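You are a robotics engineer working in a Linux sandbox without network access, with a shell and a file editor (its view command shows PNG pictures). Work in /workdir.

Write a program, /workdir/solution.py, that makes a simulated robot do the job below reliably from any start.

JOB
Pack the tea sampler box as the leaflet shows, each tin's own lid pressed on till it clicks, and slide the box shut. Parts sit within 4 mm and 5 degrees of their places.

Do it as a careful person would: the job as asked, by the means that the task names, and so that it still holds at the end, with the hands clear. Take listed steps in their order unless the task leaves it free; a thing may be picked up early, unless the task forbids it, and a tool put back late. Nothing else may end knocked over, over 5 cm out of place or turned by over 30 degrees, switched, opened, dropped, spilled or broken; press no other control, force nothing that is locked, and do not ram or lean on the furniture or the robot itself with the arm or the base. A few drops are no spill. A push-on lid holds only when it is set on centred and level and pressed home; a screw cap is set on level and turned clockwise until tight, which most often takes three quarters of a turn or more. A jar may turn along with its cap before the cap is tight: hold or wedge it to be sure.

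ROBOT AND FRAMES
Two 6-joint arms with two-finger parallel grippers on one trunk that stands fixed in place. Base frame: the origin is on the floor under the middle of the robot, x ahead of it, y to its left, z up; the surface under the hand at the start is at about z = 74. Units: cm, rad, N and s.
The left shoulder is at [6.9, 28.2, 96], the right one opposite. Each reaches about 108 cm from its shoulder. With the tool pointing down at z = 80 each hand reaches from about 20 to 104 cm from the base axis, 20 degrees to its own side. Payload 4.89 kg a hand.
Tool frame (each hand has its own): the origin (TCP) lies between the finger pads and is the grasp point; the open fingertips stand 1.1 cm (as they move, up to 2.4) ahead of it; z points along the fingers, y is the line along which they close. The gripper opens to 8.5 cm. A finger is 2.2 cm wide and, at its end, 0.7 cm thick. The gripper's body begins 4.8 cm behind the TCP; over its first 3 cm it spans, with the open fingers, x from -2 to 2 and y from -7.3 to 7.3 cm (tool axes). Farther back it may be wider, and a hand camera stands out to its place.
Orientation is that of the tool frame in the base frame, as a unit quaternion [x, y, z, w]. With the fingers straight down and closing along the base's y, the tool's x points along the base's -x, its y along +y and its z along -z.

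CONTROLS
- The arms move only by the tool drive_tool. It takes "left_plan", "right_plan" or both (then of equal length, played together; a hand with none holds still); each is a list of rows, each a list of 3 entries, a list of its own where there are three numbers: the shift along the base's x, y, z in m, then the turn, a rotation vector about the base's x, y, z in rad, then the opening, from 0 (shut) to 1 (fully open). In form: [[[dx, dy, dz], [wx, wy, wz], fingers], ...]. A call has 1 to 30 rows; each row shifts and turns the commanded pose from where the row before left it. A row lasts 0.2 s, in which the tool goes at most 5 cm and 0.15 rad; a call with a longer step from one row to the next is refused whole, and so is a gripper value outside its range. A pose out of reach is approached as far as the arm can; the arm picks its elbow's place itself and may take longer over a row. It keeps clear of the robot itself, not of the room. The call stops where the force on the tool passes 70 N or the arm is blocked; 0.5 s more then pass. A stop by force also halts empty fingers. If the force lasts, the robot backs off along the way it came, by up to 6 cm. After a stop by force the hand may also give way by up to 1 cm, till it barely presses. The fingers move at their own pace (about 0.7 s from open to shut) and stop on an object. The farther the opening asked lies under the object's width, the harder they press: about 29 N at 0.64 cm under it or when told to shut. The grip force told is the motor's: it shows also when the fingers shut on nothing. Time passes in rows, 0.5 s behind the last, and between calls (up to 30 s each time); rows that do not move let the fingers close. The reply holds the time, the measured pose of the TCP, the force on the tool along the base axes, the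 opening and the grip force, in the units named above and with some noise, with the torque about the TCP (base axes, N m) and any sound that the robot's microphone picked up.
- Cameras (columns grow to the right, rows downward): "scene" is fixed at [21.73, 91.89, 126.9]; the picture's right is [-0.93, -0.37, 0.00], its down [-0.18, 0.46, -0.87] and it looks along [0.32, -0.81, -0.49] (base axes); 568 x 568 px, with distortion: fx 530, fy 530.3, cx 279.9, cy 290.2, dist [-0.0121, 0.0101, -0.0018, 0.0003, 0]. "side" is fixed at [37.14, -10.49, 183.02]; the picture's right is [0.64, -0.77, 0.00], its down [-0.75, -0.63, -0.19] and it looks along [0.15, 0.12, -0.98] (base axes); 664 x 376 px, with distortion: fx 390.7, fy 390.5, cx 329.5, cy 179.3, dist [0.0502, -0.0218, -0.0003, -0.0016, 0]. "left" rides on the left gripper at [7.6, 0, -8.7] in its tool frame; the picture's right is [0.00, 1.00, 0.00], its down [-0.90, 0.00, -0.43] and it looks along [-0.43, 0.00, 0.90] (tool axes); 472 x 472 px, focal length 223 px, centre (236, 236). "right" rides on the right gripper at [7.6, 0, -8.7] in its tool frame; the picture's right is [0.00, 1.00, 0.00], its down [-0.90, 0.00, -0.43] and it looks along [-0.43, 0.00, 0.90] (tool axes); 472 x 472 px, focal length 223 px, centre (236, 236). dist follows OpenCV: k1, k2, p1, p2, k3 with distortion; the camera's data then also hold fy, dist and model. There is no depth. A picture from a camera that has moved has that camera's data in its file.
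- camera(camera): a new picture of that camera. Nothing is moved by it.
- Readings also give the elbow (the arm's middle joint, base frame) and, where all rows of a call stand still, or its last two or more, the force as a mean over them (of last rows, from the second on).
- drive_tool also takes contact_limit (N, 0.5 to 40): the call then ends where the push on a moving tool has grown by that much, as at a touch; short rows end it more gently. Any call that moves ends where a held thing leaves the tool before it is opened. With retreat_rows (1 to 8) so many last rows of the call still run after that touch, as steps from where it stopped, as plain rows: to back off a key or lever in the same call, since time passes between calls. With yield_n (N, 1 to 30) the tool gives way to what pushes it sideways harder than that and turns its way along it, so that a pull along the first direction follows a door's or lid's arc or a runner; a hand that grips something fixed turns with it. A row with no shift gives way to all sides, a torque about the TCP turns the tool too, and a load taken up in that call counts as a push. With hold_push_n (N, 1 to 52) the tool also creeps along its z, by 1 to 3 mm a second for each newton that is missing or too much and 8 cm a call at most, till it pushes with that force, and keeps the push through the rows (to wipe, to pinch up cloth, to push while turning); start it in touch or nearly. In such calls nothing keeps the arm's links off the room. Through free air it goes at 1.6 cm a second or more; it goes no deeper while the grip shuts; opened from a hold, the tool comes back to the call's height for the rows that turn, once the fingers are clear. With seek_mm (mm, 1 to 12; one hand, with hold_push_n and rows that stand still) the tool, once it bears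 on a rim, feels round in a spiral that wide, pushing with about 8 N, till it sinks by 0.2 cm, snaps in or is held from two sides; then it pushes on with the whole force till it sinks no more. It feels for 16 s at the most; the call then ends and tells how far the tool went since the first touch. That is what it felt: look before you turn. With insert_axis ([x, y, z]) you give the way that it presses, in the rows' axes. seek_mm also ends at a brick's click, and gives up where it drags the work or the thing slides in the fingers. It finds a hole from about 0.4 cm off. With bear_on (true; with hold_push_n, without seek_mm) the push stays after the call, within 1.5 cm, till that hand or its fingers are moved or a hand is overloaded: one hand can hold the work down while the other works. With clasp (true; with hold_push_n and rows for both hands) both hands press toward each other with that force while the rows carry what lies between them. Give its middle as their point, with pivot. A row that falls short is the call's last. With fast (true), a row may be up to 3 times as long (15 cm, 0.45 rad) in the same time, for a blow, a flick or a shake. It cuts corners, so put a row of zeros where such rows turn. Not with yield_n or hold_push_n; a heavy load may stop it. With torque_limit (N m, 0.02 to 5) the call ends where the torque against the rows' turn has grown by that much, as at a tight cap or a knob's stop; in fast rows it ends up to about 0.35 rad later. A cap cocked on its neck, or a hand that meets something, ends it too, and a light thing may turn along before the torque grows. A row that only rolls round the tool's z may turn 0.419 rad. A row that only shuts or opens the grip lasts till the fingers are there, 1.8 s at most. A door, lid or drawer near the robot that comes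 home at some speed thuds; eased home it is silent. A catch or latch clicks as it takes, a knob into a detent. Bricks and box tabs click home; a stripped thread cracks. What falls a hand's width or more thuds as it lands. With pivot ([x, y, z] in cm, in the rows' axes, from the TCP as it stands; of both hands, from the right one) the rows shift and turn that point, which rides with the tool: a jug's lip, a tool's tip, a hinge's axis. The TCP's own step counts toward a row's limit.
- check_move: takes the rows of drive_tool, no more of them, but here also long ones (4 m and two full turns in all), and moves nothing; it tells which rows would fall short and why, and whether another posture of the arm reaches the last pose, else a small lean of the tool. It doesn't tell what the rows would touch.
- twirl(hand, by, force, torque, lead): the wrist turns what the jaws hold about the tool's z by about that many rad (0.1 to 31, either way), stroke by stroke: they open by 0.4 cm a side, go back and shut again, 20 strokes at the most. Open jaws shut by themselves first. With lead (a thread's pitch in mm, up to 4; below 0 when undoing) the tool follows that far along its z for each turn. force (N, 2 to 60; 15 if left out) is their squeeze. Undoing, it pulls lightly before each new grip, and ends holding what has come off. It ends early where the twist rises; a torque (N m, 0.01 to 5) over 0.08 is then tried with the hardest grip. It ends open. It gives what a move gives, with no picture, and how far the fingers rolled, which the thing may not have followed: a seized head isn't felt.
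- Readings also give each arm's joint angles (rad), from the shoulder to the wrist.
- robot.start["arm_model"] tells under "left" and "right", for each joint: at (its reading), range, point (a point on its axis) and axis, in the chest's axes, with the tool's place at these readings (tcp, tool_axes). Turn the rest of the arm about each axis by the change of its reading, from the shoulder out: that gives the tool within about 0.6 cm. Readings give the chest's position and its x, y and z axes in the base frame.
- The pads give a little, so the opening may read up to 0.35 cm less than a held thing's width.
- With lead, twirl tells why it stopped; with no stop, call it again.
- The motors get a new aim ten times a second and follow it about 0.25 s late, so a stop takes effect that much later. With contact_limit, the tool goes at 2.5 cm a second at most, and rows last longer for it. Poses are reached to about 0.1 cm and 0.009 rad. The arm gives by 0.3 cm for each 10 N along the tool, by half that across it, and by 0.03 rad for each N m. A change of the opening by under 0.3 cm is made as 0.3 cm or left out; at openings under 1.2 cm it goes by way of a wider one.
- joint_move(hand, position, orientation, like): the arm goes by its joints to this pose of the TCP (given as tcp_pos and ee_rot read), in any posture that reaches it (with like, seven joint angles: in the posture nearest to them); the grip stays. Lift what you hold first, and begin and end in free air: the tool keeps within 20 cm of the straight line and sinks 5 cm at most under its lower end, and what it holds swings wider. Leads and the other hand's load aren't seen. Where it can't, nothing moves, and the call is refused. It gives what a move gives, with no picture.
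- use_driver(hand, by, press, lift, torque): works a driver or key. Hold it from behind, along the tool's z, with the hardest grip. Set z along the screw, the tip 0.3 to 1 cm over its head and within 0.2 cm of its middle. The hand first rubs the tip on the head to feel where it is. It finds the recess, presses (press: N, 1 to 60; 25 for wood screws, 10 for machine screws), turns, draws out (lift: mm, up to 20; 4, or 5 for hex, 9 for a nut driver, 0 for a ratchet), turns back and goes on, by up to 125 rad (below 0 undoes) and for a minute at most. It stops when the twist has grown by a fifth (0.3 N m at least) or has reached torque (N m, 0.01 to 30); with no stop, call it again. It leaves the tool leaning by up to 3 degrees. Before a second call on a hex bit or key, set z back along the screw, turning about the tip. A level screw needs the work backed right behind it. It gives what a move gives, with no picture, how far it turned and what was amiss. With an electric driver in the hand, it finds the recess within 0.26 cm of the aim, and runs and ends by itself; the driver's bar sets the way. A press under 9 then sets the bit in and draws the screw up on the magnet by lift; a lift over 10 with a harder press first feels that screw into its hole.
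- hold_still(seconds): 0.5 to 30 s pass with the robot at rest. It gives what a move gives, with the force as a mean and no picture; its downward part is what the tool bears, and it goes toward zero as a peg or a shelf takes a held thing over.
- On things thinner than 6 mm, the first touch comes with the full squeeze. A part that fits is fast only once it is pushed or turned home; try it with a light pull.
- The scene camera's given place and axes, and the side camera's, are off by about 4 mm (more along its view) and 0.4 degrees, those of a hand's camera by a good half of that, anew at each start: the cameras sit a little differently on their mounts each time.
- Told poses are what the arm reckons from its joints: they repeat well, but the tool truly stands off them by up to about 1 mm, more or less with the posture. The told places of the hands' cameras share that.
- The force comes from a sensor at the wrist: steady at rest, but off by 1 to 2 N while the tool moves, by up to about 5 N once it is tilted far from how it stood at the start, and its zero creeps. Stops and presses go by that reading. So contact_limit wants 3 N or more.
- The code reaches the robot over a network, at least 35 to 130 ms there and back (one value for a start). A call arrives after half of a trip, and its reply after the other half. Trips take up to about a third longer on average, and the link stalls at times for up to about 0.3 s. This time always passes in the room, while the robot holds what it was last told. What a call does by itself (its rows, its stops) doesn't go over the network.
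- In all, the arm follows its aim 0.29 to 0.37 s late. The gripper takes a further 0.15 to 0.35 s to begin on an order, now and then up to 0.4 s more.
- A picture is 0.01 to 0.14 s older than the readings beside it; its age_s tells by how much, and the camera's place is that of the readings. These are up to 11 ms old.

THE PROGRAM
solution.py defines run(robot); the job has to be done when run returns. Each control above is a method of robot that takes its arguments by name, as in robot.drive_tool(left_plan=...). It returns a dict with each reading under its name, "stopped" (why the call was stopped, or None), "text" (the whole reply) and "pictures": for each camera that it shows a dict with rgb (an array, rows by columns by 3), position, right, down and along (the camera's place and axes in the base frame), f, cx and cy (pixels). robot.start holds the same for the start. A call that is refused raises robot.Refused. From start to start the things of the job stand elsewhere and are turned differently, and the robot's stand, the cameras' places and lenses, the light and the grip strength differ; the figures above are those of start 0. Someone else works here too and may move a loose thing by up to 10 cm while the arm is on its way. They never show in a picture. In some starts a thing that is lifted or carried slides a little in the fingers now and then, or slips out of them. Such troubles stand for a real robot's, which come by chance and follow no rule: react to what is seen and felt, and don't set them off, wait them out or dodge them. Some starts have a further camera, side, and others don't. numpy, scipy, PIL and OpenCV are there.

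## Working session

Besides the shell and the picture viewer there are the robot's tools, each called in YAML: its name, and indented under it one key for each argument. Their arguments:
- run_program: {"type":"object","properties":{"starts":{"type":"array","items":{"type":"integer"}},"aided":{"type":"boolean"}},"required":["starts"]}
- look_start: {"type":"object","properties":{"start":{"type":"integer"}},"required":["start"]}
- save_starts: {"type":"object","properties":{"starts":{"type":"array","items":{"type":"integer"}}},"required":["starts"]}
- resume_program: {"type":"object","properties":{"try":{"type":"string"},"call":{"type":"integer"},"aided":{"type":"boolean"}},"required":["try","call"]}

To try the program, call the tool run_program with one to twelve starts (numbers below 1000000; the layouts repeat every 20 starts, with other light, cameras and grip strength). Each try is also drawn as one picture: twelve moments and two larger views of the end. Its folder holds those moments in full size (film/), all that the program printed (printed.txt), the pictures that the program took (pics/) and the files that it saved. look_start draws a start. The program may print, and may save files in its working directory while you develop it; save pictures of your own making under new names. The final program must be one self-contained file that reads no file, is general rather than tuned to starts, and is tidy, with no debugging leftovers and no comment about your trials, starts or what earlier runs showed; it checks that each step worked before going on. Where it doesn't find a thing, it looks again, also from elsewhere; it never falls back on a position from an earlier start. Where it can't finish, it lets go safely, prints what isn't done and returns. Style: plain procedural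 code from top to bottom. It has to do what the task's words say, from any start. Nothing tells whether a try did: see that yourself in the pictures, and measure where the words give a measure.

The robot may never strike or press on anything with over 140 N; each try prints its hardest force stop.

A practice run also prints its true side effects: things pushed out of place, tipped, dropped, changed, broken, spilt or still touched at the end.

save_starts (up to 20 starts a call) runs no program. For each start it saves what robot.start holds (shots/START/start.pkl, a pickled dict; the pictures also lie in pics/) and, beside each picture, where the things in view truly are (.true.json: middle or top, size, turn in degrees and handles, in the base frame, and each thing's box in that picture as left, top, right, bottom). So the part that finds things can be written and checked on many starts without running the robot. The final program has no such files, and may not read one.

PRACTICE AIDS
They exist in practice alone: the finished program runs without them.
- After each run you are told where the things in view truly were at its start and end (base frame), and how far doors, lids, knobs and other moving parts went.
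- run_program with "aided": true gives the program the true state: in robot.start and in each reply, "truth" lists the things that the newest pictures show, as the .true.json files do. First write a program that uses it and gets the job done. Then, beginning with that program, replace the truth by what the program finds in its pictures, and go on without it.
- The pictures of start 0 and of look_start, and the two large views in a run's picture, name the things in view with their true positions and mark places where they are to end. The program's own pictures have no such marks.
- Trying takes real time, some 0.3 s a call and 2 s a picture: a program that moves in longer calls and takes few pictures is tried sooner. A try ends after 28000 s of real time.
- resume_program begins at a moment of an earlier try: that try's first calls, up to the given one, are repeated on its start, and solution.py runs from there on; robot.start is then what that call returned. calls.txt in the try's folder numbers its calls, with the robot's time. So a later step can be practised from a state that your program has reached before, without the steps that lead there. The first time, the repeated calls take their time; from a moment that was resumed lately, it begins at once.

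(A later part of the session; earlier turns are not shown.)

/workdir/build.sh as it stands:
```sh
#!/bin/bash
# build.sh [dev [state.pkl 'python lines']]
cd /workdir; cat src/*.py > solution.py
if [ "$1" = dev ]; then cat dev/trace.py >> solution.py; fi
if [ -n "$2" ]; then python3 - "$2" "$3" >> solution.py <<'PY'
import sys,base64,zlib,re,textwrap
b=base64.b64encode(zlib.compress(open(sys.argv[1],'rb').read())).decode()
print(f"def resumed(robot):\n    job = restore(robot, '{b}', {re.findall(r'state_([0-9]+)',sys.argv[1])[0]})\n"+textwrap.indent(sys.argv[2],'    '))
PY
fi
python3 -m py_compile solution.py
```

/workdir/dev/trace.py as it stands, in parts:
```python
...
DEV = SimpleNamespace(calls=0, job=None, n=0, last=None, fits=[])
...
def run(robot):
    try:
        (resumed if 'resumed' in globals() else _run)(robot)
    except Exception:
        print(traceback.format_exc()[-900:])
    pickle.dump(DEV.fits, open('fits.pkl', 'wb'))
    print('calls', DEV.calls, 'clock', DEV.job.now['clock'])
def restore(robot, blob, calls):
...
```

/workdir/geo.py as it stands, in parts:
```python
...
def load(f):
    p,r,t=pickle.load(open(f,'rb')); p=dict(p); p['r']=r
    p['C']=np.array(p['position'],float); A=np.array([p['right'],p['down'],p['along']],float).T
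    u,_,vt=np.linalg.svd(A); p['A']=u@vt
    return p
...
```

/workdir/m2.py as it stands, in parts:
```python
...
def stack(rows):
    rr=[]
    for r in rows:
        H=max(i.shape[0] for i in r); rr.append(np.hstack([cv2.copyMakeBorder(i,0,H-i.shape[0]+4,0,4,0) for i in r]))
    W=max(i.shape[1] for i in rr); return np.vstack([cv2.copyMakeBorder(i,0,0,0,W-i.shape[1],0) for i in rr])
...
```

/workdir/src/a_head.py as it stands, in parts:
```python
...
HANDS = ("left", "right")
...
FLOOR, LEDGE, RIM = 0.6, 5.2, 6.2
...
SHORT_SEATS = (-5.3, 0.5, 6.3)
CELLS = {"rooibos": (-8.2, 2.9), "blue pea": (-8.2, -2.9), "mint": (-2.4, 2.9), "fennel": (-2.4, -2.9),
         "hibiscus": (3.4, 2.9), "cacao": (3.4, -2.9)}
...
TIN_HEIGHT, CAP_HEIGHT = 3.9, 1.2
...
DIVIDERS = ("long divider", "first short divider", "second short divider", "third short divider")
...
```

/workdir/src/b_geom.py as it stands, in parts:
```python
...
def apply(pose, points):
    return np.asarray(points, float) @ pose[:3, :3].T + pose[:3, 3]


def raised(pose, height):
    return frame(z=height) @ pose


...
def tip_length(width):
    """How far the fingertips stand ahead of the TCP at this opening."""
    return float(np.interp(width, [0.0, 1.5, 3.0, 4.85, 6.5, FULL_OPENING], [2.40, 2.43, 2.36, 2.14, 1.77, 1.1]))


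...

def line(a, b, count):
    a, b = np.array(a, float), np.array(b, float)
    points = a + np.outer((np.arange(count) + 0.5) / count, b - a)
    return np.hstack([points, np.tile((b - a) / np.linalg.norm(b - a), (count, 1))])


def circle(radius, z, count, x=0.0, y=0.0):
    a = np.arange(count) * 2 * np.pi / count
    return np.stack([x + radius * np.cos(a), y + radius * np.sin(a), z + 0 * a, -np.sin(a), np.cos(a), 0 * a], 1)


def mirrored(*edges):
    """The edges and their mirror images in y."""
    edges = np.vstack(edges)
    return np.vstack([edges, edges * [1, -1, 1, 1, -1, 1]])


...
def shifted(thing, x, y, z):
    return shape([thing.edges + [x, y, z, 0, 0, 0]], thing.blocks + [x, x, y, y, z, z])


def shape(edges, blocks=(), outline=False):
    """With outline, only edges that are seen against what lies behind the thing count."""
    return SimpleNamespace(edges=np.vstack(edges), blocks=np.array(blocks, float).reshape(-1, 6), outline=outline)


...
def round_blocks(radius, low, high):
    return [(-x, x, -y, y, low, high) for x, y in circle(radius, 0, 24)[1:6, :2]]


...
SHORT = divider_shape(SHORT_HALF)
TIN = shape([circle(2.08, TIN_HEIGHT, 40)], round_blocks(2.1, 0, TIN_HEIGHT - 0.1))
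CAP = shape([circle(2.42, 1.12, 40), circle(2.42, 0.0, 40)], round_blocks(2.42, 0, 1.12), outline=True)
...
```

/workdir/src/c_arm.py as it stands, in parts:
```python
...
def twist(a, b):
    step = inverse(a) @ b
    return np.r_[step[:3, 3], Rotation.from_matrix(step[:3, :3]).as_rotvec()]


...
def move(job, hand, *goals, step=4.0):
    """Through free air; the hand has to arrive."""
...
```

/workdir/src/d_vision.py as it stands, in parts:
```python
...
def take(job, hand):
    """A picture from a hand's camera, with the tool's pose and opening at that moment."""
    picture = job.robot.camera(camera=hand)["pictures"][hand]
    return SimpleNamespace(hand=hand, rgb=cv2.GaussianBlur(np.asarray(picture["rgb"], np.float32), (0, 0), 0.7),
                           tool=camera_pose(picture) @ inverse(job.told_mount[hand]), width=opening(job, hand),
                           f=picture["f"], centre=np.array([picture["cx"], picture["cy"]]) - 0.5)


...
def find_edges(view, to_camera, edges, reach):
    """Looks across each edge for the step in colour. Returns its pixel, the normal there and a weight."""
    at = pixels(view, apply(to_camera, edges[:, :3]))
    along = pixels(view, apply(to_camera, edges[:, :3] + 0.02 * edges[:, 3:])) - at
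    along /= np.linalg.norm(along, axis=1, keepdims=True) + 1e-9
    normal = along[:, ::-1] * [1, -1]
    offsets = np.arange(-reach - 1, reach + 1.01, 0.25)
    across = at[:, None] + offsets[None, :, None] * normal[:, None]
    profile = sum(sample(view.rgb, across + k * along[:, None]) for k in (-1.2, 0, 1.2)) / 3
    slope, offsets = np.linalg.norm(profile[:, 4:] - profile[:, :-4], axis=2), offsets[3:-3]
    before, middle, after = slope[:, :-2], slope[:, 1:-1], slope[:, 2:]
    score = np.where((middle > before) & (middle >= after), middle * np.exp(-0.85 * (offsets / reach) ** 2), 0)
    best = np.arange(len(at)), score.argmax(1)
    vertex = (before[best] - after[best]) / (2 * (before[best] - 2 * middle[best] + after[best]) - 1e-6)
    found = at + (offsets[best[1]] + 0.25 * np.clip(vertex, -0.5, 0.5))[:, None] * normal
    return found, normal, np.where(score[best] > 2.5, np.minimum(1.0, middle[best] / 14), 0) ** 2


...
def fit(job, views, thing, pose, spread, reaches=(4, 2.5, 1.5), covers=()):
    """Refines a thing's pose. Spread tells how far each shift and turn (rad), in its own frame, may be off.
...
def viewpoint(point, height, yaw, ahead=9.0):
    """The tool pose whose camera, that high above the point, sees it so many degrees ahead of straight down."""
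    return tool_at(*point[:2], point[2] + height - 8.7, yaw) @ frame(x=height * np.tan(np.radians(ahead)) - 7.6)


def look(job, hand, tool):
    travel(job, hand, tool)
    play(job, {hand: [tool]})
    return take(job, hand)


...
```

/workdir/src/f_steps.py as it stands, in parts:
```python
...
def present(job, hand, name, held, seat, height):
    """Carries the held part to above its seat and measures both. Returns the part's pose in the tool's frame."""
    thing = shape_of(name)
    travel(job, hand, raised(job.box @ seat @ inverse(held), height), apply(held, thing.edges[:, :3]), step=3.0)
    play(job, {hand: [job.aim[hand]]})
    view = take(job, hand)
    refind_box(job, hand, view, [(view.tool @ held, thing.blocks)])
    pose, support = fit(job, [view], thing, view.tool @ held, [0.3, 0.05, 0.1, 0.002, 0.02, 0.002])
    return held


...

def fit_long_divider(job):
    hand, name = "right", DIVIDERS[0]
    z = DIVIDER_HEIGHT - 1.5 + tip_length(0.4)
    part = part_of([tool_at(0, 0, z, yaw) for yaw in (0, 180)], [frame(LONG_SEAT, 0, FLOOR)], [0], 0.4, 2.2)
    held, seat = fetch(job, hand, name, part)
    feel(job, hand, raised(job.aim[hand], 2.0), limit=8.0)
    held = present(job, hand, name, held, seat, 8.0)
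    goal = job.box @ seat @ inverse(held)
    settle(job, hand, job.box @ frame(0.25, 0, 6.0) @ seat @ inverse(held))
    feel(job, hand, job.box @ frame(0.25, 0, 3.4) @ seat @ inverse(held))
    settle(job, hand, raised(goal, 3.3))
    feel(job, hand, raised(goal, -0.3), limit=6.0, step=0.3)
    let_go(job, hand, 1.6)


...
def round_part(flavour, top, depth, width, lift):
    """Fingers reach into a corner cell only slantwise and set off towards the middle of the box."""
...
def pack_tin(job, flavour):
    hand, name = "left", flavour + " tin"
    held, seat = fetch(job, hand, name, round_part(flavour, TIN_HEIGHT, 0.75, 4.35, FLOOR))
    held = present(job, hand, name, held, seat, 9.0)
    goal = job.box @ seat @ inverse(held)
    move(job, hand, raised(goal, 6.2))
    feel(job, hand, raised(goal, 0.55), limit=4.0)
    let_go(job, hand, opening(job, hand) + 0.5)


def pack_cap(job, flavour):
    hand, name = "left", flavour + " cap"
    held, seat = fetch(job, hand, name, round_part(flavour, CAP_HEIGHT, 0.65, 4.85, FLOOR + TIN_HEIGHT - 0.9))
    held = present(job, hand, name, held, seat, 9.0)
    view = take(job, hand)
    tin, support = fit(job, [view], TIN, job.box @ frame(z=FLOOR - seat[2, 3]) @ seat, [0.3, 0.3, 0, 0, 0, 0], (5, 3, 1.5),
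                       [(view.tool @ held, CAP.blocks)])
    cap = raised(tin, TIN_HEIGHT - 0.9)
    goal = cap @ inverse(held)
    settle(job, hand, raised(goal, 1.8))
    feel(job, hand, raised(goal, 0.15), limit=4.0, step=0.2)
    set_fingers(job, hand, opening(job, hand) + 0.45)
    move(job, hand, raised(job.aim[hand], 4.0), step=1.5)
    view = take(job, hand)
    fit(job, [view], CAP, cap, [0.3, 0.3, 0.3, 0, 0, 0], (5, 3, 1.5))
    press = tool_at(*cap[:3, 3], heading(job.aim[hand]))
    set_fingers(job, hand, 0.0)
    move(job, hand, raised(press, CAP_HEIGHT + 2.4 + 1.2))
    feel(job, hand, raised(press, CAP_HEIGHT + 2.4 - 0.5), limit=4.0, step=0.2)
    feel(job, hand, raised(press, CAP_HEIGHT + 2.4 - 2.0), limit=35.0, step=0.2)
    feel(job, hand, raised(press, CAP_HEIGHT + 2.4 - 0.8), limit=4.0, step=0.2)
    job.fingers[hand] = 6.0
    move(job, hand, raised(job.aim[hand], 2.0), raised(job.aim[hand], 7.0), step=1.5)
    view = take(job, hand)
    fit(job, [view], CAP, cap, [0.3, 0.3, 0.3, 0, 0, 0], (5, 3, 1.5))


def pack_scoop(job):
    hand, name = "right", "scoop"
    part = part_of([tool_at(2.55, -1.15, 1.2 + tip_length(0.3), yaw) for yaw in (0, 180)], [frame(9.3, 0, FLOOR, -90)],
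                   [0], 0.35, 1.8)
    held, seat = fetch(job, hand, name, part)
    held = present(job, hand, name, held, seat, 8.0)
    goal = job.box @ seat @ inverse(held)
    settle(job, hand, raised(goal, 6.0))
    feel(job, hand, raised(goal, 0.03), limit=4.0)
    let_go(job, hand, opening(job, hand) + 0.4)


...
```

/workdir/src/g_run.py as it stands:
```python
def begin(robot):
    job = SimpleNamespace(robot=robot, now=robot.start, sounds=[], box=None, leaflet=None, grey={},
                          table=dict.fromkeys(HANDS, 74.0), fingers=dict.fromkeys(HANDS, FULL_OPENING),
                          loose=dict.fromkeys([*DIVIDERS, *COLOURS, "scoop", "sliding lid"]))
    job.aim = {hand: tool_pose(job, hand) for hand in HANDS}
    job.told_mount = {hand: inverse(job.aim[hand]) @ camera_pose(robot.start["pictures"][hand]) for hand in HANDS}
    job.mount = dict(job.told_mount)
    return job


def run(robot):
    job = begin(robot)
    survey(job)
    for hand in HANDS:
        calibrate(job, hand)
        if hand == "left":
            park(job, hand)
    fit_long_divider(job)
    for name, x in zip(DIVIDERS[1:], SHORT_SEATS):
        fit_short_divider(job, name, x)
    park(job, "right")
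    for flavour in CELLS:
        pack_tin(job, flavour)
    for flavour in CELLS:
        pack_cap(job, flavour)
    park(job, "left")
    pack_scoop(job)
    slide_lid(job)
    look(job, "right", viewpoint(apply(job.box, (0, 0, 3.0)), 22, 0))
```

View /workdir/v/a.png

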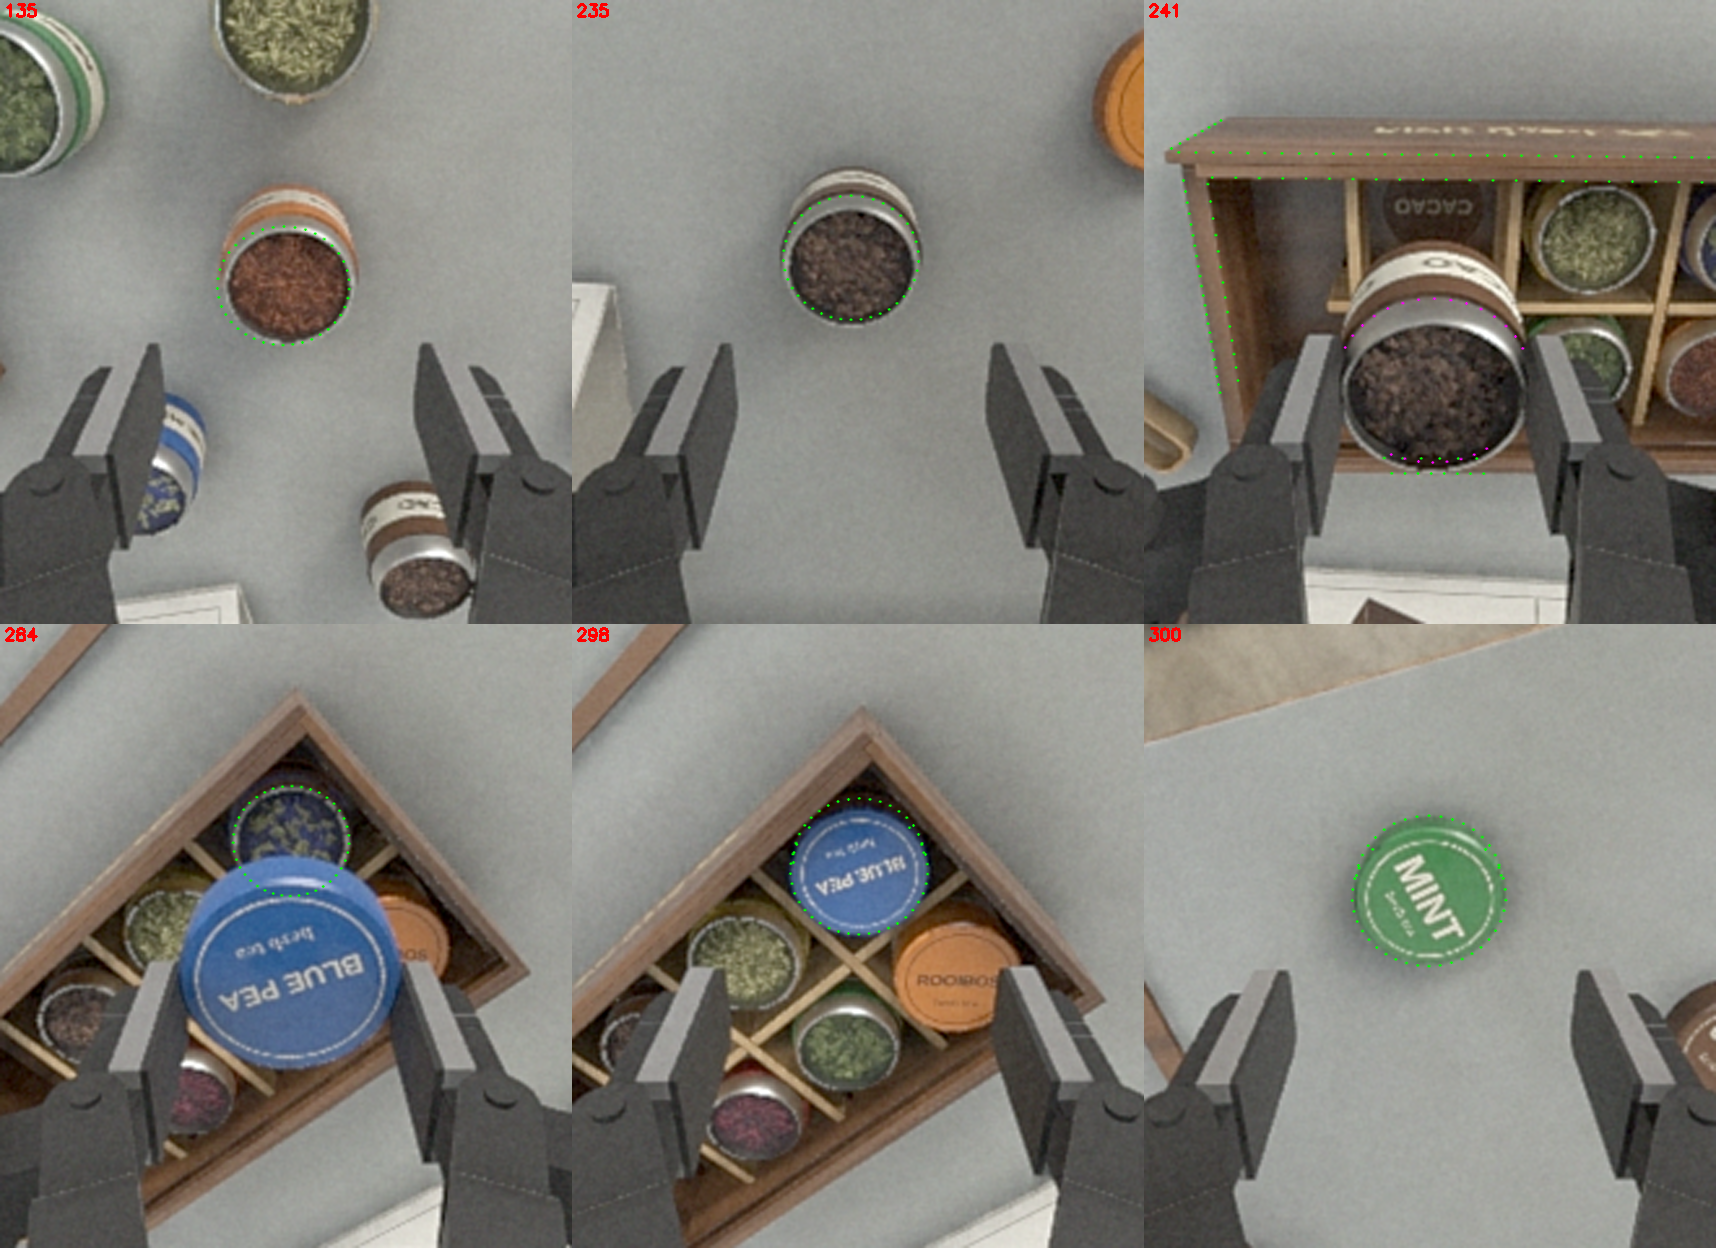

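```bash
cd /workdir && python3 - <<'EOF'
p='/workdir/src/b_geom.py'; s=open(p).read()
s=s.replace('''def line(a, b, count):
    a, b = np.array(a, float), np.array(b, float)
    points = a + np.outer((np.arange(count) + 0.5) / count, b - a)
    return np.hstack([points, np.tile((b - a) / np.linalg.norm(b - a), (count, 1))])


def circle(radius, z, count, x=0.0, y=0.0):
    a = np.arange(count) * 2 * np.pi / count
    return np.stack([x + radius * np.cos(a), y + radius * np.sin(a), z + 0 * a, -np.sin(a), np.cos(a), 0 * a], 1)
''','''def line(a, b, count):
    """Edges are rows of a point, a direction and a flag that is set where the left side has to be the darker one."""
    a, b = np.array(a, float), np.array(b, float)
    points = a + np.outer((np.arange(count) + 0.5) / count, b - a)
    return np.hstack([points, np.tile([*(b - a) / np.linalg.norm(b - a), 0], (count, 1))])


def circle(radius, z, count, x=0.0, y=0.0, dark_inside=False):
    cos, sin = np.cos(np.arange(count) * 2 * np.pi / count), np.sin(np.arange(count) * 2 * np.pi / count)
    return np.stack(np.broadcast_arrays(x + radius * cos, y + radius * sin, z, -sin, cos, 0.0, dark_inside), 1)
''')
s=s.replace("edges * [1, -1, 1, 1, -1, 1]]","edges * [1, -1, 1, 1, -1, 1, 0]]").replace("thing.edges + [x, y, z, 0, 0, 0]]","thing.edges + [x, y, z, 0, 0, 0, 0]]")
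s=s.replace("TIN = shape([circle(2.08, TIN_HEIGHT, 40)], round_blocks(2.1, 0, TIN_HEIGHT - 0.1))","TIN = shape([circle(1.98, TIN_HEIGHT, 40, dark_inside=True)], round_blocks(2.3, 0, 3.0) + round_blocks(1.9, 3.0, 3.85))")
open(p,'w').write(s)
p='/workdir/src/d_vision.py'; s=open(p).read()
s=s.replace("0.02 * edges[:, 3:])","0.02 * edges[:, 3:6])")
s=s.replace('''    slope, offsets = np.linalg.norm(profile[:, 4:] - profile[:, :-4], axis=2), offsets[3:-3]
''','''    change, offsets = profile[:, 4:] - profile[:, :-4], offsets[3:-3]
    slope = np.linalg.norm(change, axis=2) * (change.sum(2) * edges[:, 6:] <= 0)
''')
open(p,'w').write(s)
EOF
cat >> dev/off.py <<'EOF'
def run_views(run):
    """job, function call->view, fits"""
    d=glob.glob(f'/workdir/runs/{run}*')[0]; F=pickle.load(open(d+'/fits.pkl','rb'))
    cams=[int(l.split()[0]) for l in open(d+'/calls.txt') if l.strip().endswith('camera')]
    files=sorted((f for f in glob.glob(d+'/pics/*.png') if not os.path.basename(f).startswith('000')),key=lambda f:int(os.path.basename(f).split('_')[0]))
    PIC=dict(zip(cams[::-1],files[::-1]))
    st=pickle.load(open(max(glob.glob(d+'/state_*.pkl'),key=lambda f:int(f.split('_')[-1][:-4])),'rb'))
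    job=SimpleNamespace(**st)
    def view(c,w=None):
        f=PIC[c]; h=f[:-4].split('_')[-1]; p=json.load(open(f[:-4]+'.json')); p['rgb']=cv2.imread(f)[:,:,::-1]
        job.now={h+'_gripper_width':w or next((x[6] for x in F if x[0]==c),8.53)}
        job.robot=SimpleNamespace(camera=lambda camera:{'pictures':{h:p}}); return take(job,h)
    return job,view,F
EOF
cat > t10.py <<'EOF'
exec(open('dev/off.py').read())
job,view,F=run_views('010')
ims=[]
for c in (135,164,180,194,207,219,235,174,188,201,213,229,241,258,284):
    v=view(c); x=max([x for x in F if x[0]==c and x[2]=='TIN'],key=lambda x:x[5]); out=[]
    for r in (1.9,1.94,1.98,2.02):
        th=shape([circle(r,3.9,40,dark_inside=True)])
        p,s=fit(job,[v],th,x[3] if c in (174,188,201,213,229,241) else x[4],[.4,.4,0,0,0,0],(5,3,1.5))
        p2,s2=fit(job,[v],th,p,[.4,.4,.6,0,0,0],(3,1.5))
        out.append('%.2f %s dz %.2f'%(s,twist(x[4],p)[:2].round(2),twist(p,p2)[2]))
    print(c,' | '.join(out))
EOF
python3 t10.py
```

```text
135 0.97 [-0.   -0.18] dz 0.21 | 1.00 [-0.01 -0.18] dz -0.12 | 0.60 [-0.05 -0.19] dz -0.45 | 0.40 [-0.09 -0.13] dz -0.78
164 0.97 [ 0.17 -0.02] dz 0.25 | 1.00 [ 0.15 -0.02] dz -0.08 | 0.82 [ 0.12 -0.01] dz -0.41 | 0.38 [ 0.06 -0.02] dz -0.73
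180 1.00 [-0.03 -0.17] dz 0.23 | 1.00 [-0.02 -0.17] dz -0.10 | 0.70 [ 0.01 -0.15] dz -0.43 | 0.42 [ 0.04 -0.09] dz -0.75
194 0.97 [-0.15 -0.  ] dz 0.23 | 1.00 [-0.14 -0.  ] dz -0.10 | 0.68 [-0.11  0.01] dz -0.43 | 0.40 [-0.05  0.02] dz -0.76
207 0.97 [-0.14 -0.09] dz 0.30 | 1.00 [-0.12 -0.1 ] dz -0.03 | 0.93 [-0.1 -0.1] dz -0.35 | 0.40 [-0.04 -0.09] dz -0.68
219 0.97 [ 0.05 -0.12] dz 0.21 | 1.00 [ 0.06 -0.13] dz -0.12 | 0.60 [ 0.11 -0.11] dz -0.45 | 0.42 [ 0.16 -0.08] dz -0.78
235 1.00 [0.29 0.  ] dz 0.24 | 1.00 [ 0.31 -0.  ] dz -0.08 | 0.78 [0.34 0.  ] dz -0.41 | 0.35 [0.39 0.02] dz -0.74
174 0.70 [ 0.13 -0.04] dz 0.19 | 1.00 [ 0.09 -0.03] dz -0.01 | 0.81 [ 0.06 -0.04] dz -0.22 | 0.58 [ 0. -0.] dz -0.43
188 0.58 [-0.15 -0.  ] dz 0.27 | 0.97 [-0.11 -0.01] dz 0.07 | 0.87 [-0.08 -0.  ] dz -0.14 | 0.59 [-0.02  0.01] dz -0.35
201 0.70 [-0.15  0.02] dz 0.24 | 1.00 [-0.11  0.02] dz 0.04 | 0.92 [-0.08  0.02] dz -0.16 | 0.54 [-0.03  0.02] dz -0.37
213 0.70 [-0.07  0.03] dz 0.20 | 1.00 [-0.02  0.03] dz 0.01 | 0.69 [0.02 0.04] dz -0.19 | 0.58 [0.07 0.04] dz -0.40
229 0.70 [-0.05  0.04] dz 0.22 | 0.96 [0.   0.04] dz 0.02 | 0.81 [0.04 0.05] dz -0.18 | 0.46 [0.08 0.04] dz -0.39
241 0.68 [0.32 0.01] dz 0.21 | 0.96 [0.36 0.01] dz 0.00 | 0.73 [0.4  0.02] dz -0.20 | 0.44 [ 0.33 -0.12] dz -0.40
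258 0.97 [ 0.18 -0.03] dz 0.09 | 0.93 [ 0.16 -0.04] dz -0.29 | 0.62 [ 0.11 -0.05] dz -0.67 | 0.40 [ 0.05 -0.05] dz -1.05
284 0.70 [ 0.01 -0.01] dz 0.04 | 0.70 [ 0.06 -0.01] dz -0.30 | 0.60 [0.11 0.  ] dz -0.66 | 0.42 [0.14 0.01] dz -1.01
```

```bash
cd /workdir && sed -i 's/circle(1.98, TIN_HEIGHT/circle(1.93, TIN_HEIGHT/' src/b_geom.py && python3 - <<'EOF'
p='/workdir/src/f_steps.py'; s=open(p).read()
s=s.replace("round_part(flavour, TIN_HEIGHT, 0.75, 4.35, FLOOR)","round_part(flavour, TIN_HEIGHT, 0.85, 4.35, FLOOR)").replace("raised(goal, 0.55), limit","raised(goal, 0.7), limit")
s=s.replace("round_part(flavour, CAP_HEIGHT, 0.65, 4.85, FLOOR + TIN_HEIGHT - 0.9)","round_part(flavour, CAP_HEIGHT, 0.9, 4.85, FLOOR + TIN_HEIGHT - 0.9)").replace("raised(goal, 0.15), limit","raised(goal, 0.45), limit")
s=s.replace("1.2 + tip_length(0.3)","0.75 + tip_length(0.3)").replace("[0], 0.35, 1.8)","[0], 0.35, 1.3)")
s=s.replace('''    pose, support = fit(job, [view], thing, view.tool @ held, [0.3, 0.05, 0.1, 0.002, 0.02, 0.002])
''','''    pose, support = fit(job, [view], thing, view.tool @ held, [0.4, 0.4, 0.4, 0.02, 0.02, 0.002], (7, 5, 3, 1.5))
''')
s=s.replace('''    view = take(job, hand)
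    fit(job, [view], CAP, cap, [0.3, 0.3, 0.3, 0, 0, 0], (5, 3, 1.5))
''','')
open(p,'w').write(s)
p='/workdir/src/g_run.py'; s=open(p).read()
i=s.index('    fit_long_divider(job)')
s=s[:i]+'''    steps = [(fit_long_divider,)] + [(fit_short_divider, name, x) for name, x in zip(DIVIDERS[1:], SHORT_SEATS)]
    steps += [(park, "right")] + [(step, flavour) for step in (pack_tin, pack_cap) for flavour in CELLS]
    steps += [(park, "left"), (pack_scoop,), (park, "right"), (slide_lid,)]
    for step, *details in steps:
        try:
            step(job, *details)
        except Trouble as trouble:
            print("TROUBLE", trouble)
            for hand in HANDS:
                if job.aim[hand][2, 3] < 100:
                    take(job, hand)
                    move(job, hand, raised(job.aim[hand], 10))
    look(job, "right", viewpoint(apply(job.box, (0, 0, 3.0)), 22, 0))
'''
open(p,'w').write(s)
p='/workdir/dev/trace.py'; s=open(p).read()
s=s.replace("    print('calls', DEV.calls, 'clock', DEV.job.now['clock'])","    print('calls', DEV.calls, 'clock', DEV.job.now['clock']); print(' ' * 1500)")
open(p,'w').write(s)
EOF
./build.sh dev
```

```text
(no output)
```

run_program:
  starts: [0,2,3,4]

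```text
start 0: the program ran to its end; ended at 591 s after 388 calls; force stops 0; side effects: sampler lid is still touched; picture: runs/011_start0/film.png
truly, at the start (base frame, cm): sampler box middle [62.8, 6.7, 77.1], turned -89.0 degrees; long divider middle [57.3, -24.5, 76.4], turned -92.0 degrees; short divider middle [45.3, -23.9, 76.4], turned -92.0 degrees; short divider middle [49.3, -24.1, 76.4], turned -92.0 degrees; short divider middle [53.3, -24.2, 76.4], turned -92.0 degrees; rooibos tin middle [66.4, 31.2, 75.9], turned -167.0 degrees; mint tin middle [58.8, 24.6, 75.9], turned 95.0 degrees; hibiscus tin middle [76.0, 7.2, 75.9], turned 117.0 degrees; blue pea tin middle [73.5, 23.3, 75.9], turned -38.0 degrees; fennel tin middle [58.8, 33.3, 75.9], turned -58.0 degrees; cacao tin middle [81.4, 33.3, 75.9], turned -127.0 degrees; caddy scoop middle [69.8, -12.2, 74.9], turned 135.0 degrees; sliding lid middle [44.1, 8.8, 74.9], turned -90.0 degrees; rooibos lid middle [76.7, 43.8, 74.6], turned 2.0 degrees; mint lid middle [41.2, 31.0, 74.6], turned 12.0 degrees; hibiscus lid middle [46.0, 50.3, 74.6], turned 15.0 degrees
truly, at the end (base frame, cm): sampler box middle [62.8, 6.9, 77.1], turned -90.0 degrees; long divider middle [62.8, 8.6, 76.4], turned -89.0 degrees; short divider middle [62.9, 0.5, 76.4], turned -180.0 degrees; short divider middle [59.1, -8.5, 74.2], turned -175.0 degrees; short divider middle [53.2, -24.4, 76.4], turned -92.0 degrees; rooibos tin middle [65.8, 15.0, 76.5], turned -110.0 degrees; mint tin middle [65.7, 9.3, 76.5], turned 111.0 degrees; hibiscus tin middle [65.8, 3.4, 76.5], turned 150.0 degrees; blue pea tin middle [72.2, 20.9, 75.9], turned -47.0 degrees; fennel tin middle [60.0, 9.2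, 76.5], turned -45.0 degrees; cacao tin middle [60.0, 3.4, 76.5], turned -127.0 degrees; caddy scoop middle [63.0, -2.5, 75.5], turned -87.0 degrees; sliding lid middle [66.8, 17.3, 88.1], turned -89.0 degrees; rooibos lid middle [65.8, 15.0, 78.2], turned 46.0 degrees; mint lid middle [65.7, 9.3, 78.2], turned 26.0 degrees; hibiscus lid middle [65.8, 3.4, 78.2], turned 0.0 degrees
 -2.81  7.22] F[-0.7 -0.4  4.1] w0.0 stopped in row 11 (left hand): TOUCH {'heard': 'snap'}
  #353 l {'contact_limit': 4.0} box[ 3.48 -2.83  7.23] F[ 0.7 -1.2  1.8] w0.0 stopped in row 3 (left hand): TOUCH 
#355 t=536 pack_scoop []
  #357 spot ['right', 'scoop'] 0.96 [-0.03 -0.14  0.01  0.    0.    1.98]
  #363 r {'contact_limit': 5.0} box[17.87  9.44  3.17] F[ 0.7 -0.8 -1. ] w1.27  
  #364 fingers -0.35 -> 0.28 grip 24.1
  #367 fit FILLED_BOX 0.81 [ 0.01 -0.06  0.    0.    0.    0.27]
  #367 fit SCOOP 0.68 [-0.08 -0.06  0.04  1.24 -0.45  0.04]
  #370 r {'contact_limit': 4.0} box[ 8.14 -2.51  3.81] F[ 0.8 -0.7 -1.3] w0.28  
  #371 fingers 0.68 -> 0.65 grip 0.0
#373 t=570 slide_lid []
  #375 spot ['right', 'sliding lid'] 0.94 [-0.07 -0.01  0.01  0.    0.    0.03]
  #379 r {'contact_limit': 5.0} box[  8.46 -18.81   2.96] F[ 0.7 -0.3 -1. ] w3.15  
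  #380 fingers 0.60 -> 1.4 grip 23.7
  #383 fit FILLED_BOX 0.00 [0. 0. 0. 0. 0. 0.]
TROUBLE the box is not where it was
calls 388 clock 591.0

start 2: the program ran to its end; ended at 753 s after 500 calls; force stops 0; side effects: none; picture: runs/011_start2/film.png
truly, at the start (base frame, cm): sampler box middle [62.1, -3.2, 77.1], turned -91.0 degrees; long divider middle [52.8, -33.6, 76.4], turned -100.0 degrees; short divider middle [41.0, -31.5, 76.4], turned -100.0 degrees; short divider middle [44.9, -32.2, 76.4], turned -100.0 degrees; short divider middle [48.9, -32.8, 76.4], turned -100.0 degrees; rooibos tin middle [63.0, 20.2, 75.9], turned -47.0 degrees; mint tin middle [73.7, 24.8, 75.9], turned 90.0 degrees; hibiscus tin middle [74.4, 4.9, 75.9], turned 38.0 degrees; blue pea tin middle [62.1, 30.2, 75.9], turned -59.0 degrees; fennel tin middle [82.1, 25.1, 75.9], turned -3.0 degrees; cacao tin middle [46.1, 16.7, 75.9], turned 70.0 degrees; caddy scoop middle [63.9, -22.2, 74.9], turned 115.0 degrees; sliding lid middle [46.1, -7.4, 74.9], turned -83.0 degrees; rooibos lid middle [49.4, 28.5, 74.6], turned -80.0 degrees; mint lid middle [38.2, 16.7, 74.6], turned -111.0 degrees; hibiscus lid middle [38.7, 24.7, 74.6], turned 123.0 degrees
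truly, at the end (base frame, cm): sampler box middle [61.8, -2.4, 77.1], turned -92.0 degrees; long divider middle [61.9, -0.7, 76.4], turned -92.0 degrees; short divider middle [61.5, -8.7, 76.4], turned 177.0 degrees; short divider middle [61.8, -2.9, 76.4], turned 178.0 degrees; short divider middle [62.0, 2.9, 76.4], turned 178.0 degrees; rooibos tin middle [65.1, 5.6, 76.5], turned 11.0 degrees; mint tin middle [64.9, -0.1, 76.5], turned 101.0 degrees; hibiscus tin middle [64.5, -6.0, 76.5], turned 64.0 degrees; blue pea tin middle [59.3, 6.1, 76.5], turned -90.0 degrees; fennel tin middle [59.0, 0.1, 76.5], turned 7.0 degrees; cacao tin middle [58.8, -5.8, 76.5], turned 96.0 degrees; caddy scoop middle [61.3, -11.8, 75.5], turned -90.0 degrees; sliding lid middle [61.8, -2.8, 80.1], turned -92.0 degrees; rooibos lid middle [65.1, 5.6, 78.2], turned -24.0 degrees; mint lid middle [64.9, -0.1, 78.2], turned -68.0 degrees; hibiscus lid middle [64.5, -6.0, 78.2], turned 151.0 degrees
 4.0} box[ 8.15 -2.55  3.76] F[ 0.6 -1.   0.5] w0.27  
  #472 fingers 0.67 -> 0.59 grip 0.1
#474 t=706 slide_lid []
  #476 spot ['right', 'sliding lid'] 0.97 [ 0.05  0.   -0.09  0.    0.   -0.3 ]
  #479 r {'contact_limit': 5.0} box[ 15.61 -13.78   2.91] F[-0.2 -0.5  0.3] w3.16  
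  #480 fingers 0.60 -> 1.4 grip 28.7
  #483 fit FILLED_BOX 1.00 [-0.03 -0.05  0.    0.    0.   -0.08]
  #483 fit SLIDER 0.92 [ 0.09  0.01 -0.14  0.64 -1.57  0.11]
  #486 fit SLIDER 0.84 [ 0.   -0.13  0.02  0.    0.37  0.42]
  #488 r {'contact_limit': 4.0} box[33.63  0.1   8.74] F[ 0.7 -0.2 -0.2] w1.4  
  #490 r {'contact_limit': 4.0} box[33.5   0.07  8.71] F[ 1.  -0.9 -0.9] w1.4 stopped in row 3 (right hand): TOUCH 
  #492 r {'contact_limit': 4.0} box[29.33  0.09  8.25] F[ 0.9 -1.6 -0.1] w1.4  
  #494 r {'contact_limit': 8.0} box[14.64  0.14  8.23] F[-0.1 -2.7  0.1] w1.4  
  #495 r {'contact_limit': 8.0} box[10.71  0.12  8.26] F[ 1.6 -3.  -2.3] w1.4  
  #496 fingers 2.20 -> 2.24 grip 0.0
calls 500 clock 753.0

start 3: the program ran to its end; ended at 647 s after 402 calls; force stops 0; side effects: sampler lid is still touched; picture: runs/011_start3/film.png
truly, at the start (base frame, cm): sampler box middle [55.8, -9.6, 77.1], turned -88.0 degrees; long divider middle [50.2, -41.7, 76.4], turned -106.0 degrees; short divider middle [38.7, -38.3, 76.4], turned -106.0 degrees; short divider middle [42.6, -39.4, 76.4], turned -106.0 degrees; short divider middle [46.4, -40.5, 76.4], turned -106.0 degrees; rooibos tin middle [41.6, 40.3, 75.9], turned 97.0 degrees; mint tin middle [54.5, 27.0, 75.9], turned -78.0 degrees; hibiscus tin middle [61.7, 13.5, 75.9], turned -80.0 degrees; blue pea tin middle [57.1, 41.0, 75.9], turned -57.0 degrees; fennel tin middle [68.3, -4.9, 75.9], turned -20.0 degrees; cacao tin middle [69.9, 6.9, 75.9], turned -33.0 degrees; caddy scoop middle [67.9, -39.4, 74.9], turned 31.0 degrees; sliding lid middle [38.4, -8.3, 74.9], turned -87.0 degrees; rooibos lid middle [46.0, 29.4, 74.6], turned -136.0 degrees; mint lid middle [36.1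, 11.1, 74.6], turned 160.0 degrees; hibiscus lid middle [53.6, 7.5, 74.6], turned 33.0 degrees
truly, at the end (base frame, cm): sampler box middle [55.9, -9.4, 77.1], turned -88.0 degrees; long divider middle [55.9, -7.7, 76.4], turned -88.0 degrees; short divider middle [56.2, -15.7, 76.4], turned -178.0 degrees; short divider middle [56.0, -10.0, 76.4], turned -178.0 degrees; short divider middle [55.8, -4.2, 76.4], turned -178.0 degrees; rooibos tin middle [58.7, -1.3, 76.5], turned 144.0 degrees; mint tin middle [58.9, -6.9, 76.5], turned -60.0 degrees; hibiscus tin middle [58.9, -12.9, 76.5], turned -45.0 degrees; blue pea tin middle [53.0, -1.5, 76.5], turned -101.0 degrees; fennel tin middle [53.1, -6.8, 76.5], turned 14.0 degrees; cacao tin middle [64.1, -1.6, 76.3], turned -89.0 degrees; caddy scoop middle [56.4, -18.9, 75.5], turned -87.0 degrees; sliding lid middle [59.9, 1.1, 88.2], turned -90.0 degrees; rooibos lid middle [58.7, -1.3, 78.2], turned -76.0 degrees; mint lid middle [58.9, -6.9, 78.2], turned -152.0 degrees; hibiscus lid middle [58.9, -12.9, 78.2], turned 109.0 degrees
 4.0} box[ 3.05 -3.24  6.57] F[0.3 0.8 0.3] w0.0  
  #364 l {'contact_limit': 35.0} box[ 3.08 -3.23  5.08] F[0.  0.1 0.3] w0.0  
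  #365 l {'contact_limit': 4.0} box[ 3.04 -3.23  6.31] F[ 0.4  0.5 -0.2] w0.0  
#367 t=590 pack_scoop []
  #369 spot ['right', 'scoop'] 0.74 [ 0.17  0.18 -0.02  0.    0.   -1.04]
  #374 r {'contact_limit': 5.0} box[33.13 11.1   3.22] F[0.5 0.1 0.8] w1.28  
  #375 fingers -0.35 -> 0.29 grip 24.7
  #378 fit FILLED_BOX 0.86 [ 0.11 -0.15  0.    0.    0.    0.06]
  #378 fit SCOOP 0.79 [-0.11  0.02 -0.07 -0.08  0.01  0.  ]
  #384 r {'contact_limit': 4.0} box[ 8.16 -2.64  3.83] F[0.3 0.  1.2] w0.29  
  #385 fingers 0.69 -> 0.64 grip 0.0
#387 t=625 slide_lid []
  #389 spot ['right', 'sliding lid'] 1.00 [-0.04  0.12 -0.02  0.    0.   -0.01]
  #393 r {'contact_limit': 5.0} box[  8.92 -17.18   2.97] F[0.6 0.3 0.9] w3.25  
  #394 fingers 0.60 -> 1.39 grip 19.5
  #397 fit FILLED_BOX 0.00 [-0. -0.  0.  0.  0.  0.]
TROUBLE the box is not where it was
calls 402 clock 647.1

start 4: the program ran to its end; ended at 652 s after 424 calls; force stops 0; side effects: sampler lid is still touched; picture: runs/011_start4/film.png
truly, at the start (base frame, cm): sampler box middle [63.6, -4.2, 77.1], turned 84.0 degrees; long divider middle [52.4, -38.8, 76.4], turned -117.0 degrees; short divider middle [41.8, -33.2, 76.4], turned -117.0 degrees; short divider middle [45.3, -35.0, 76.4], turned -117.0 degrees; short divider middle [48.9, -36.9, 76.4], turned -117.0 degrees; rooibos tin middle [63.3, 28.2, 75.9], turned 61.0 degrees; mint tin middle [67.2, 12.7, 75.9], turned 20.0 degrees; hibiscus tin middle [75.9, -10.6, 75.9], turned 0.0 degrees; blue pea tin middle [51.5, 8.0, 75.9], turned -118.0 degrees; fennel tin middle [80.3, 32.9, 75.9], turned 105.0 degrees; cacao tin middle [55.6, 36.3, 75.9], turned 132.0 degrees; caddy scoop middle [66.8, -25.0, 74.9], turned -166.0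 degrees; sliding lid middle [44.5, -11.5, 74.9], turned -102.0 degrees; rooibos lid middle [50.4, 25.7, 74.6], turned -92.0 degrees; mint lid middle [43.7, 12.3, 74.6], turned -97.0 degrees; hibiscus lid middle [40.7, 19.5, 74.6], turned 4.0 degrees
truly, at the end (base frame, cm): sampler box middle [63.5, -4.6, 77.1], turned 83.0 degrees; long divider middle [63.2, -6.3, 76.4], turned 83.0 degrees; short divider middle [64.2, 1.7, 76.4], turned 173.0 degrees; short divider middle [63.5, -4.1, 76.4], turned 173.0 degrees; short divider middle [62.8, -9.8, 76.4], turned 173.0 degrees; rooibos tin middle [59.4, -12.4, 76.5], turned 113.0 degrees; mint tin middle [60.1, -6.8, 76.5], turned 40.0 degrees; hibiscus tin middle [60.9, -0.9, 76.5], turned 21.0 degrees; blue pea tin middle [65.3, -13.2, 76.5], turned -136.0 degrees; fennel tin middle [66.1, -7.6, 76.5], turned 96.0 degrees; cacao tin middle [66.8, -1.7, 76.5], turned 127.0 degrees; caddy scoop middle [64.7, 4.7, 75.5], turned 85.0 degrees; sliding lid middle [65.9, 18.4, 94.1], turned 83.0 degrees; rooibos lid middle [59.4, -12.4, 78.2], turned -44.0 degrees; mint lid middle [60.1, -6.8, 78.4], turned -70.0 degrees; hibiscus lid middle [60.9, -0.9, 78.2], turned 25.0 degrees
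3 -2.99  7.06] F[ 0.1 -0.5  3.2] w0.0 stopped in row 11 (left hand): TOUCH {'heard': 'snap'}
  #385 l {'contact_limit': 4.0} box[ 3.33 -2.97  7.08] F[ 0.2 -0.5  1.9] w0.0 stopped in row 3 (left hand): TOUCH 
#387 t=588 pack_scoop []
  #389 spot ['right', 'scoop'] 0.96 [-0.01 -0.12  0.12  0.    0.    2.23]
  #393 r {'contact_limit': 5.0} box[-17.21  -5.55   3.1 ] F[0.  0.9 0. ] w1.27  
  #394 fingers -0.35 -> 0.28 grip 31.5
  #397 fit FILLED_BOX 0.97 [ 0.07  0.02  0.    0.    0.   -0.09]
  #397 fit SCOOP 0.88 [ 0.01 -0.01 -0.06  1.12 -0.13  0.  ]
  #403 r {'contact_limit': 4.0} box[ 8.14 -2.78  3.73] F[-0.2  0.9  1.5] w0.28  
  #404 fingers 0.68 -> 0.64 grip 0.0
#406 t=622 slide_lid []
  #408 spot ['left', 'sliding lid'] 0.97 [ 0.01 -0.03 -0.03  0.    0.    0.22]
  #414 l {'contact_limit': 5.0} box[-20.02  19.16   2.82] F[ 0.5 -0.4  0.9] w3.21  
  #415 fingers 0.60 -> 1.4 grip 24.8
  #419 fit FILLED_BOX 0.00 [0. 0. 0. 0. 0. 0.]
TROUBLE the box is not where it was
calls 424 clock 651.5
```

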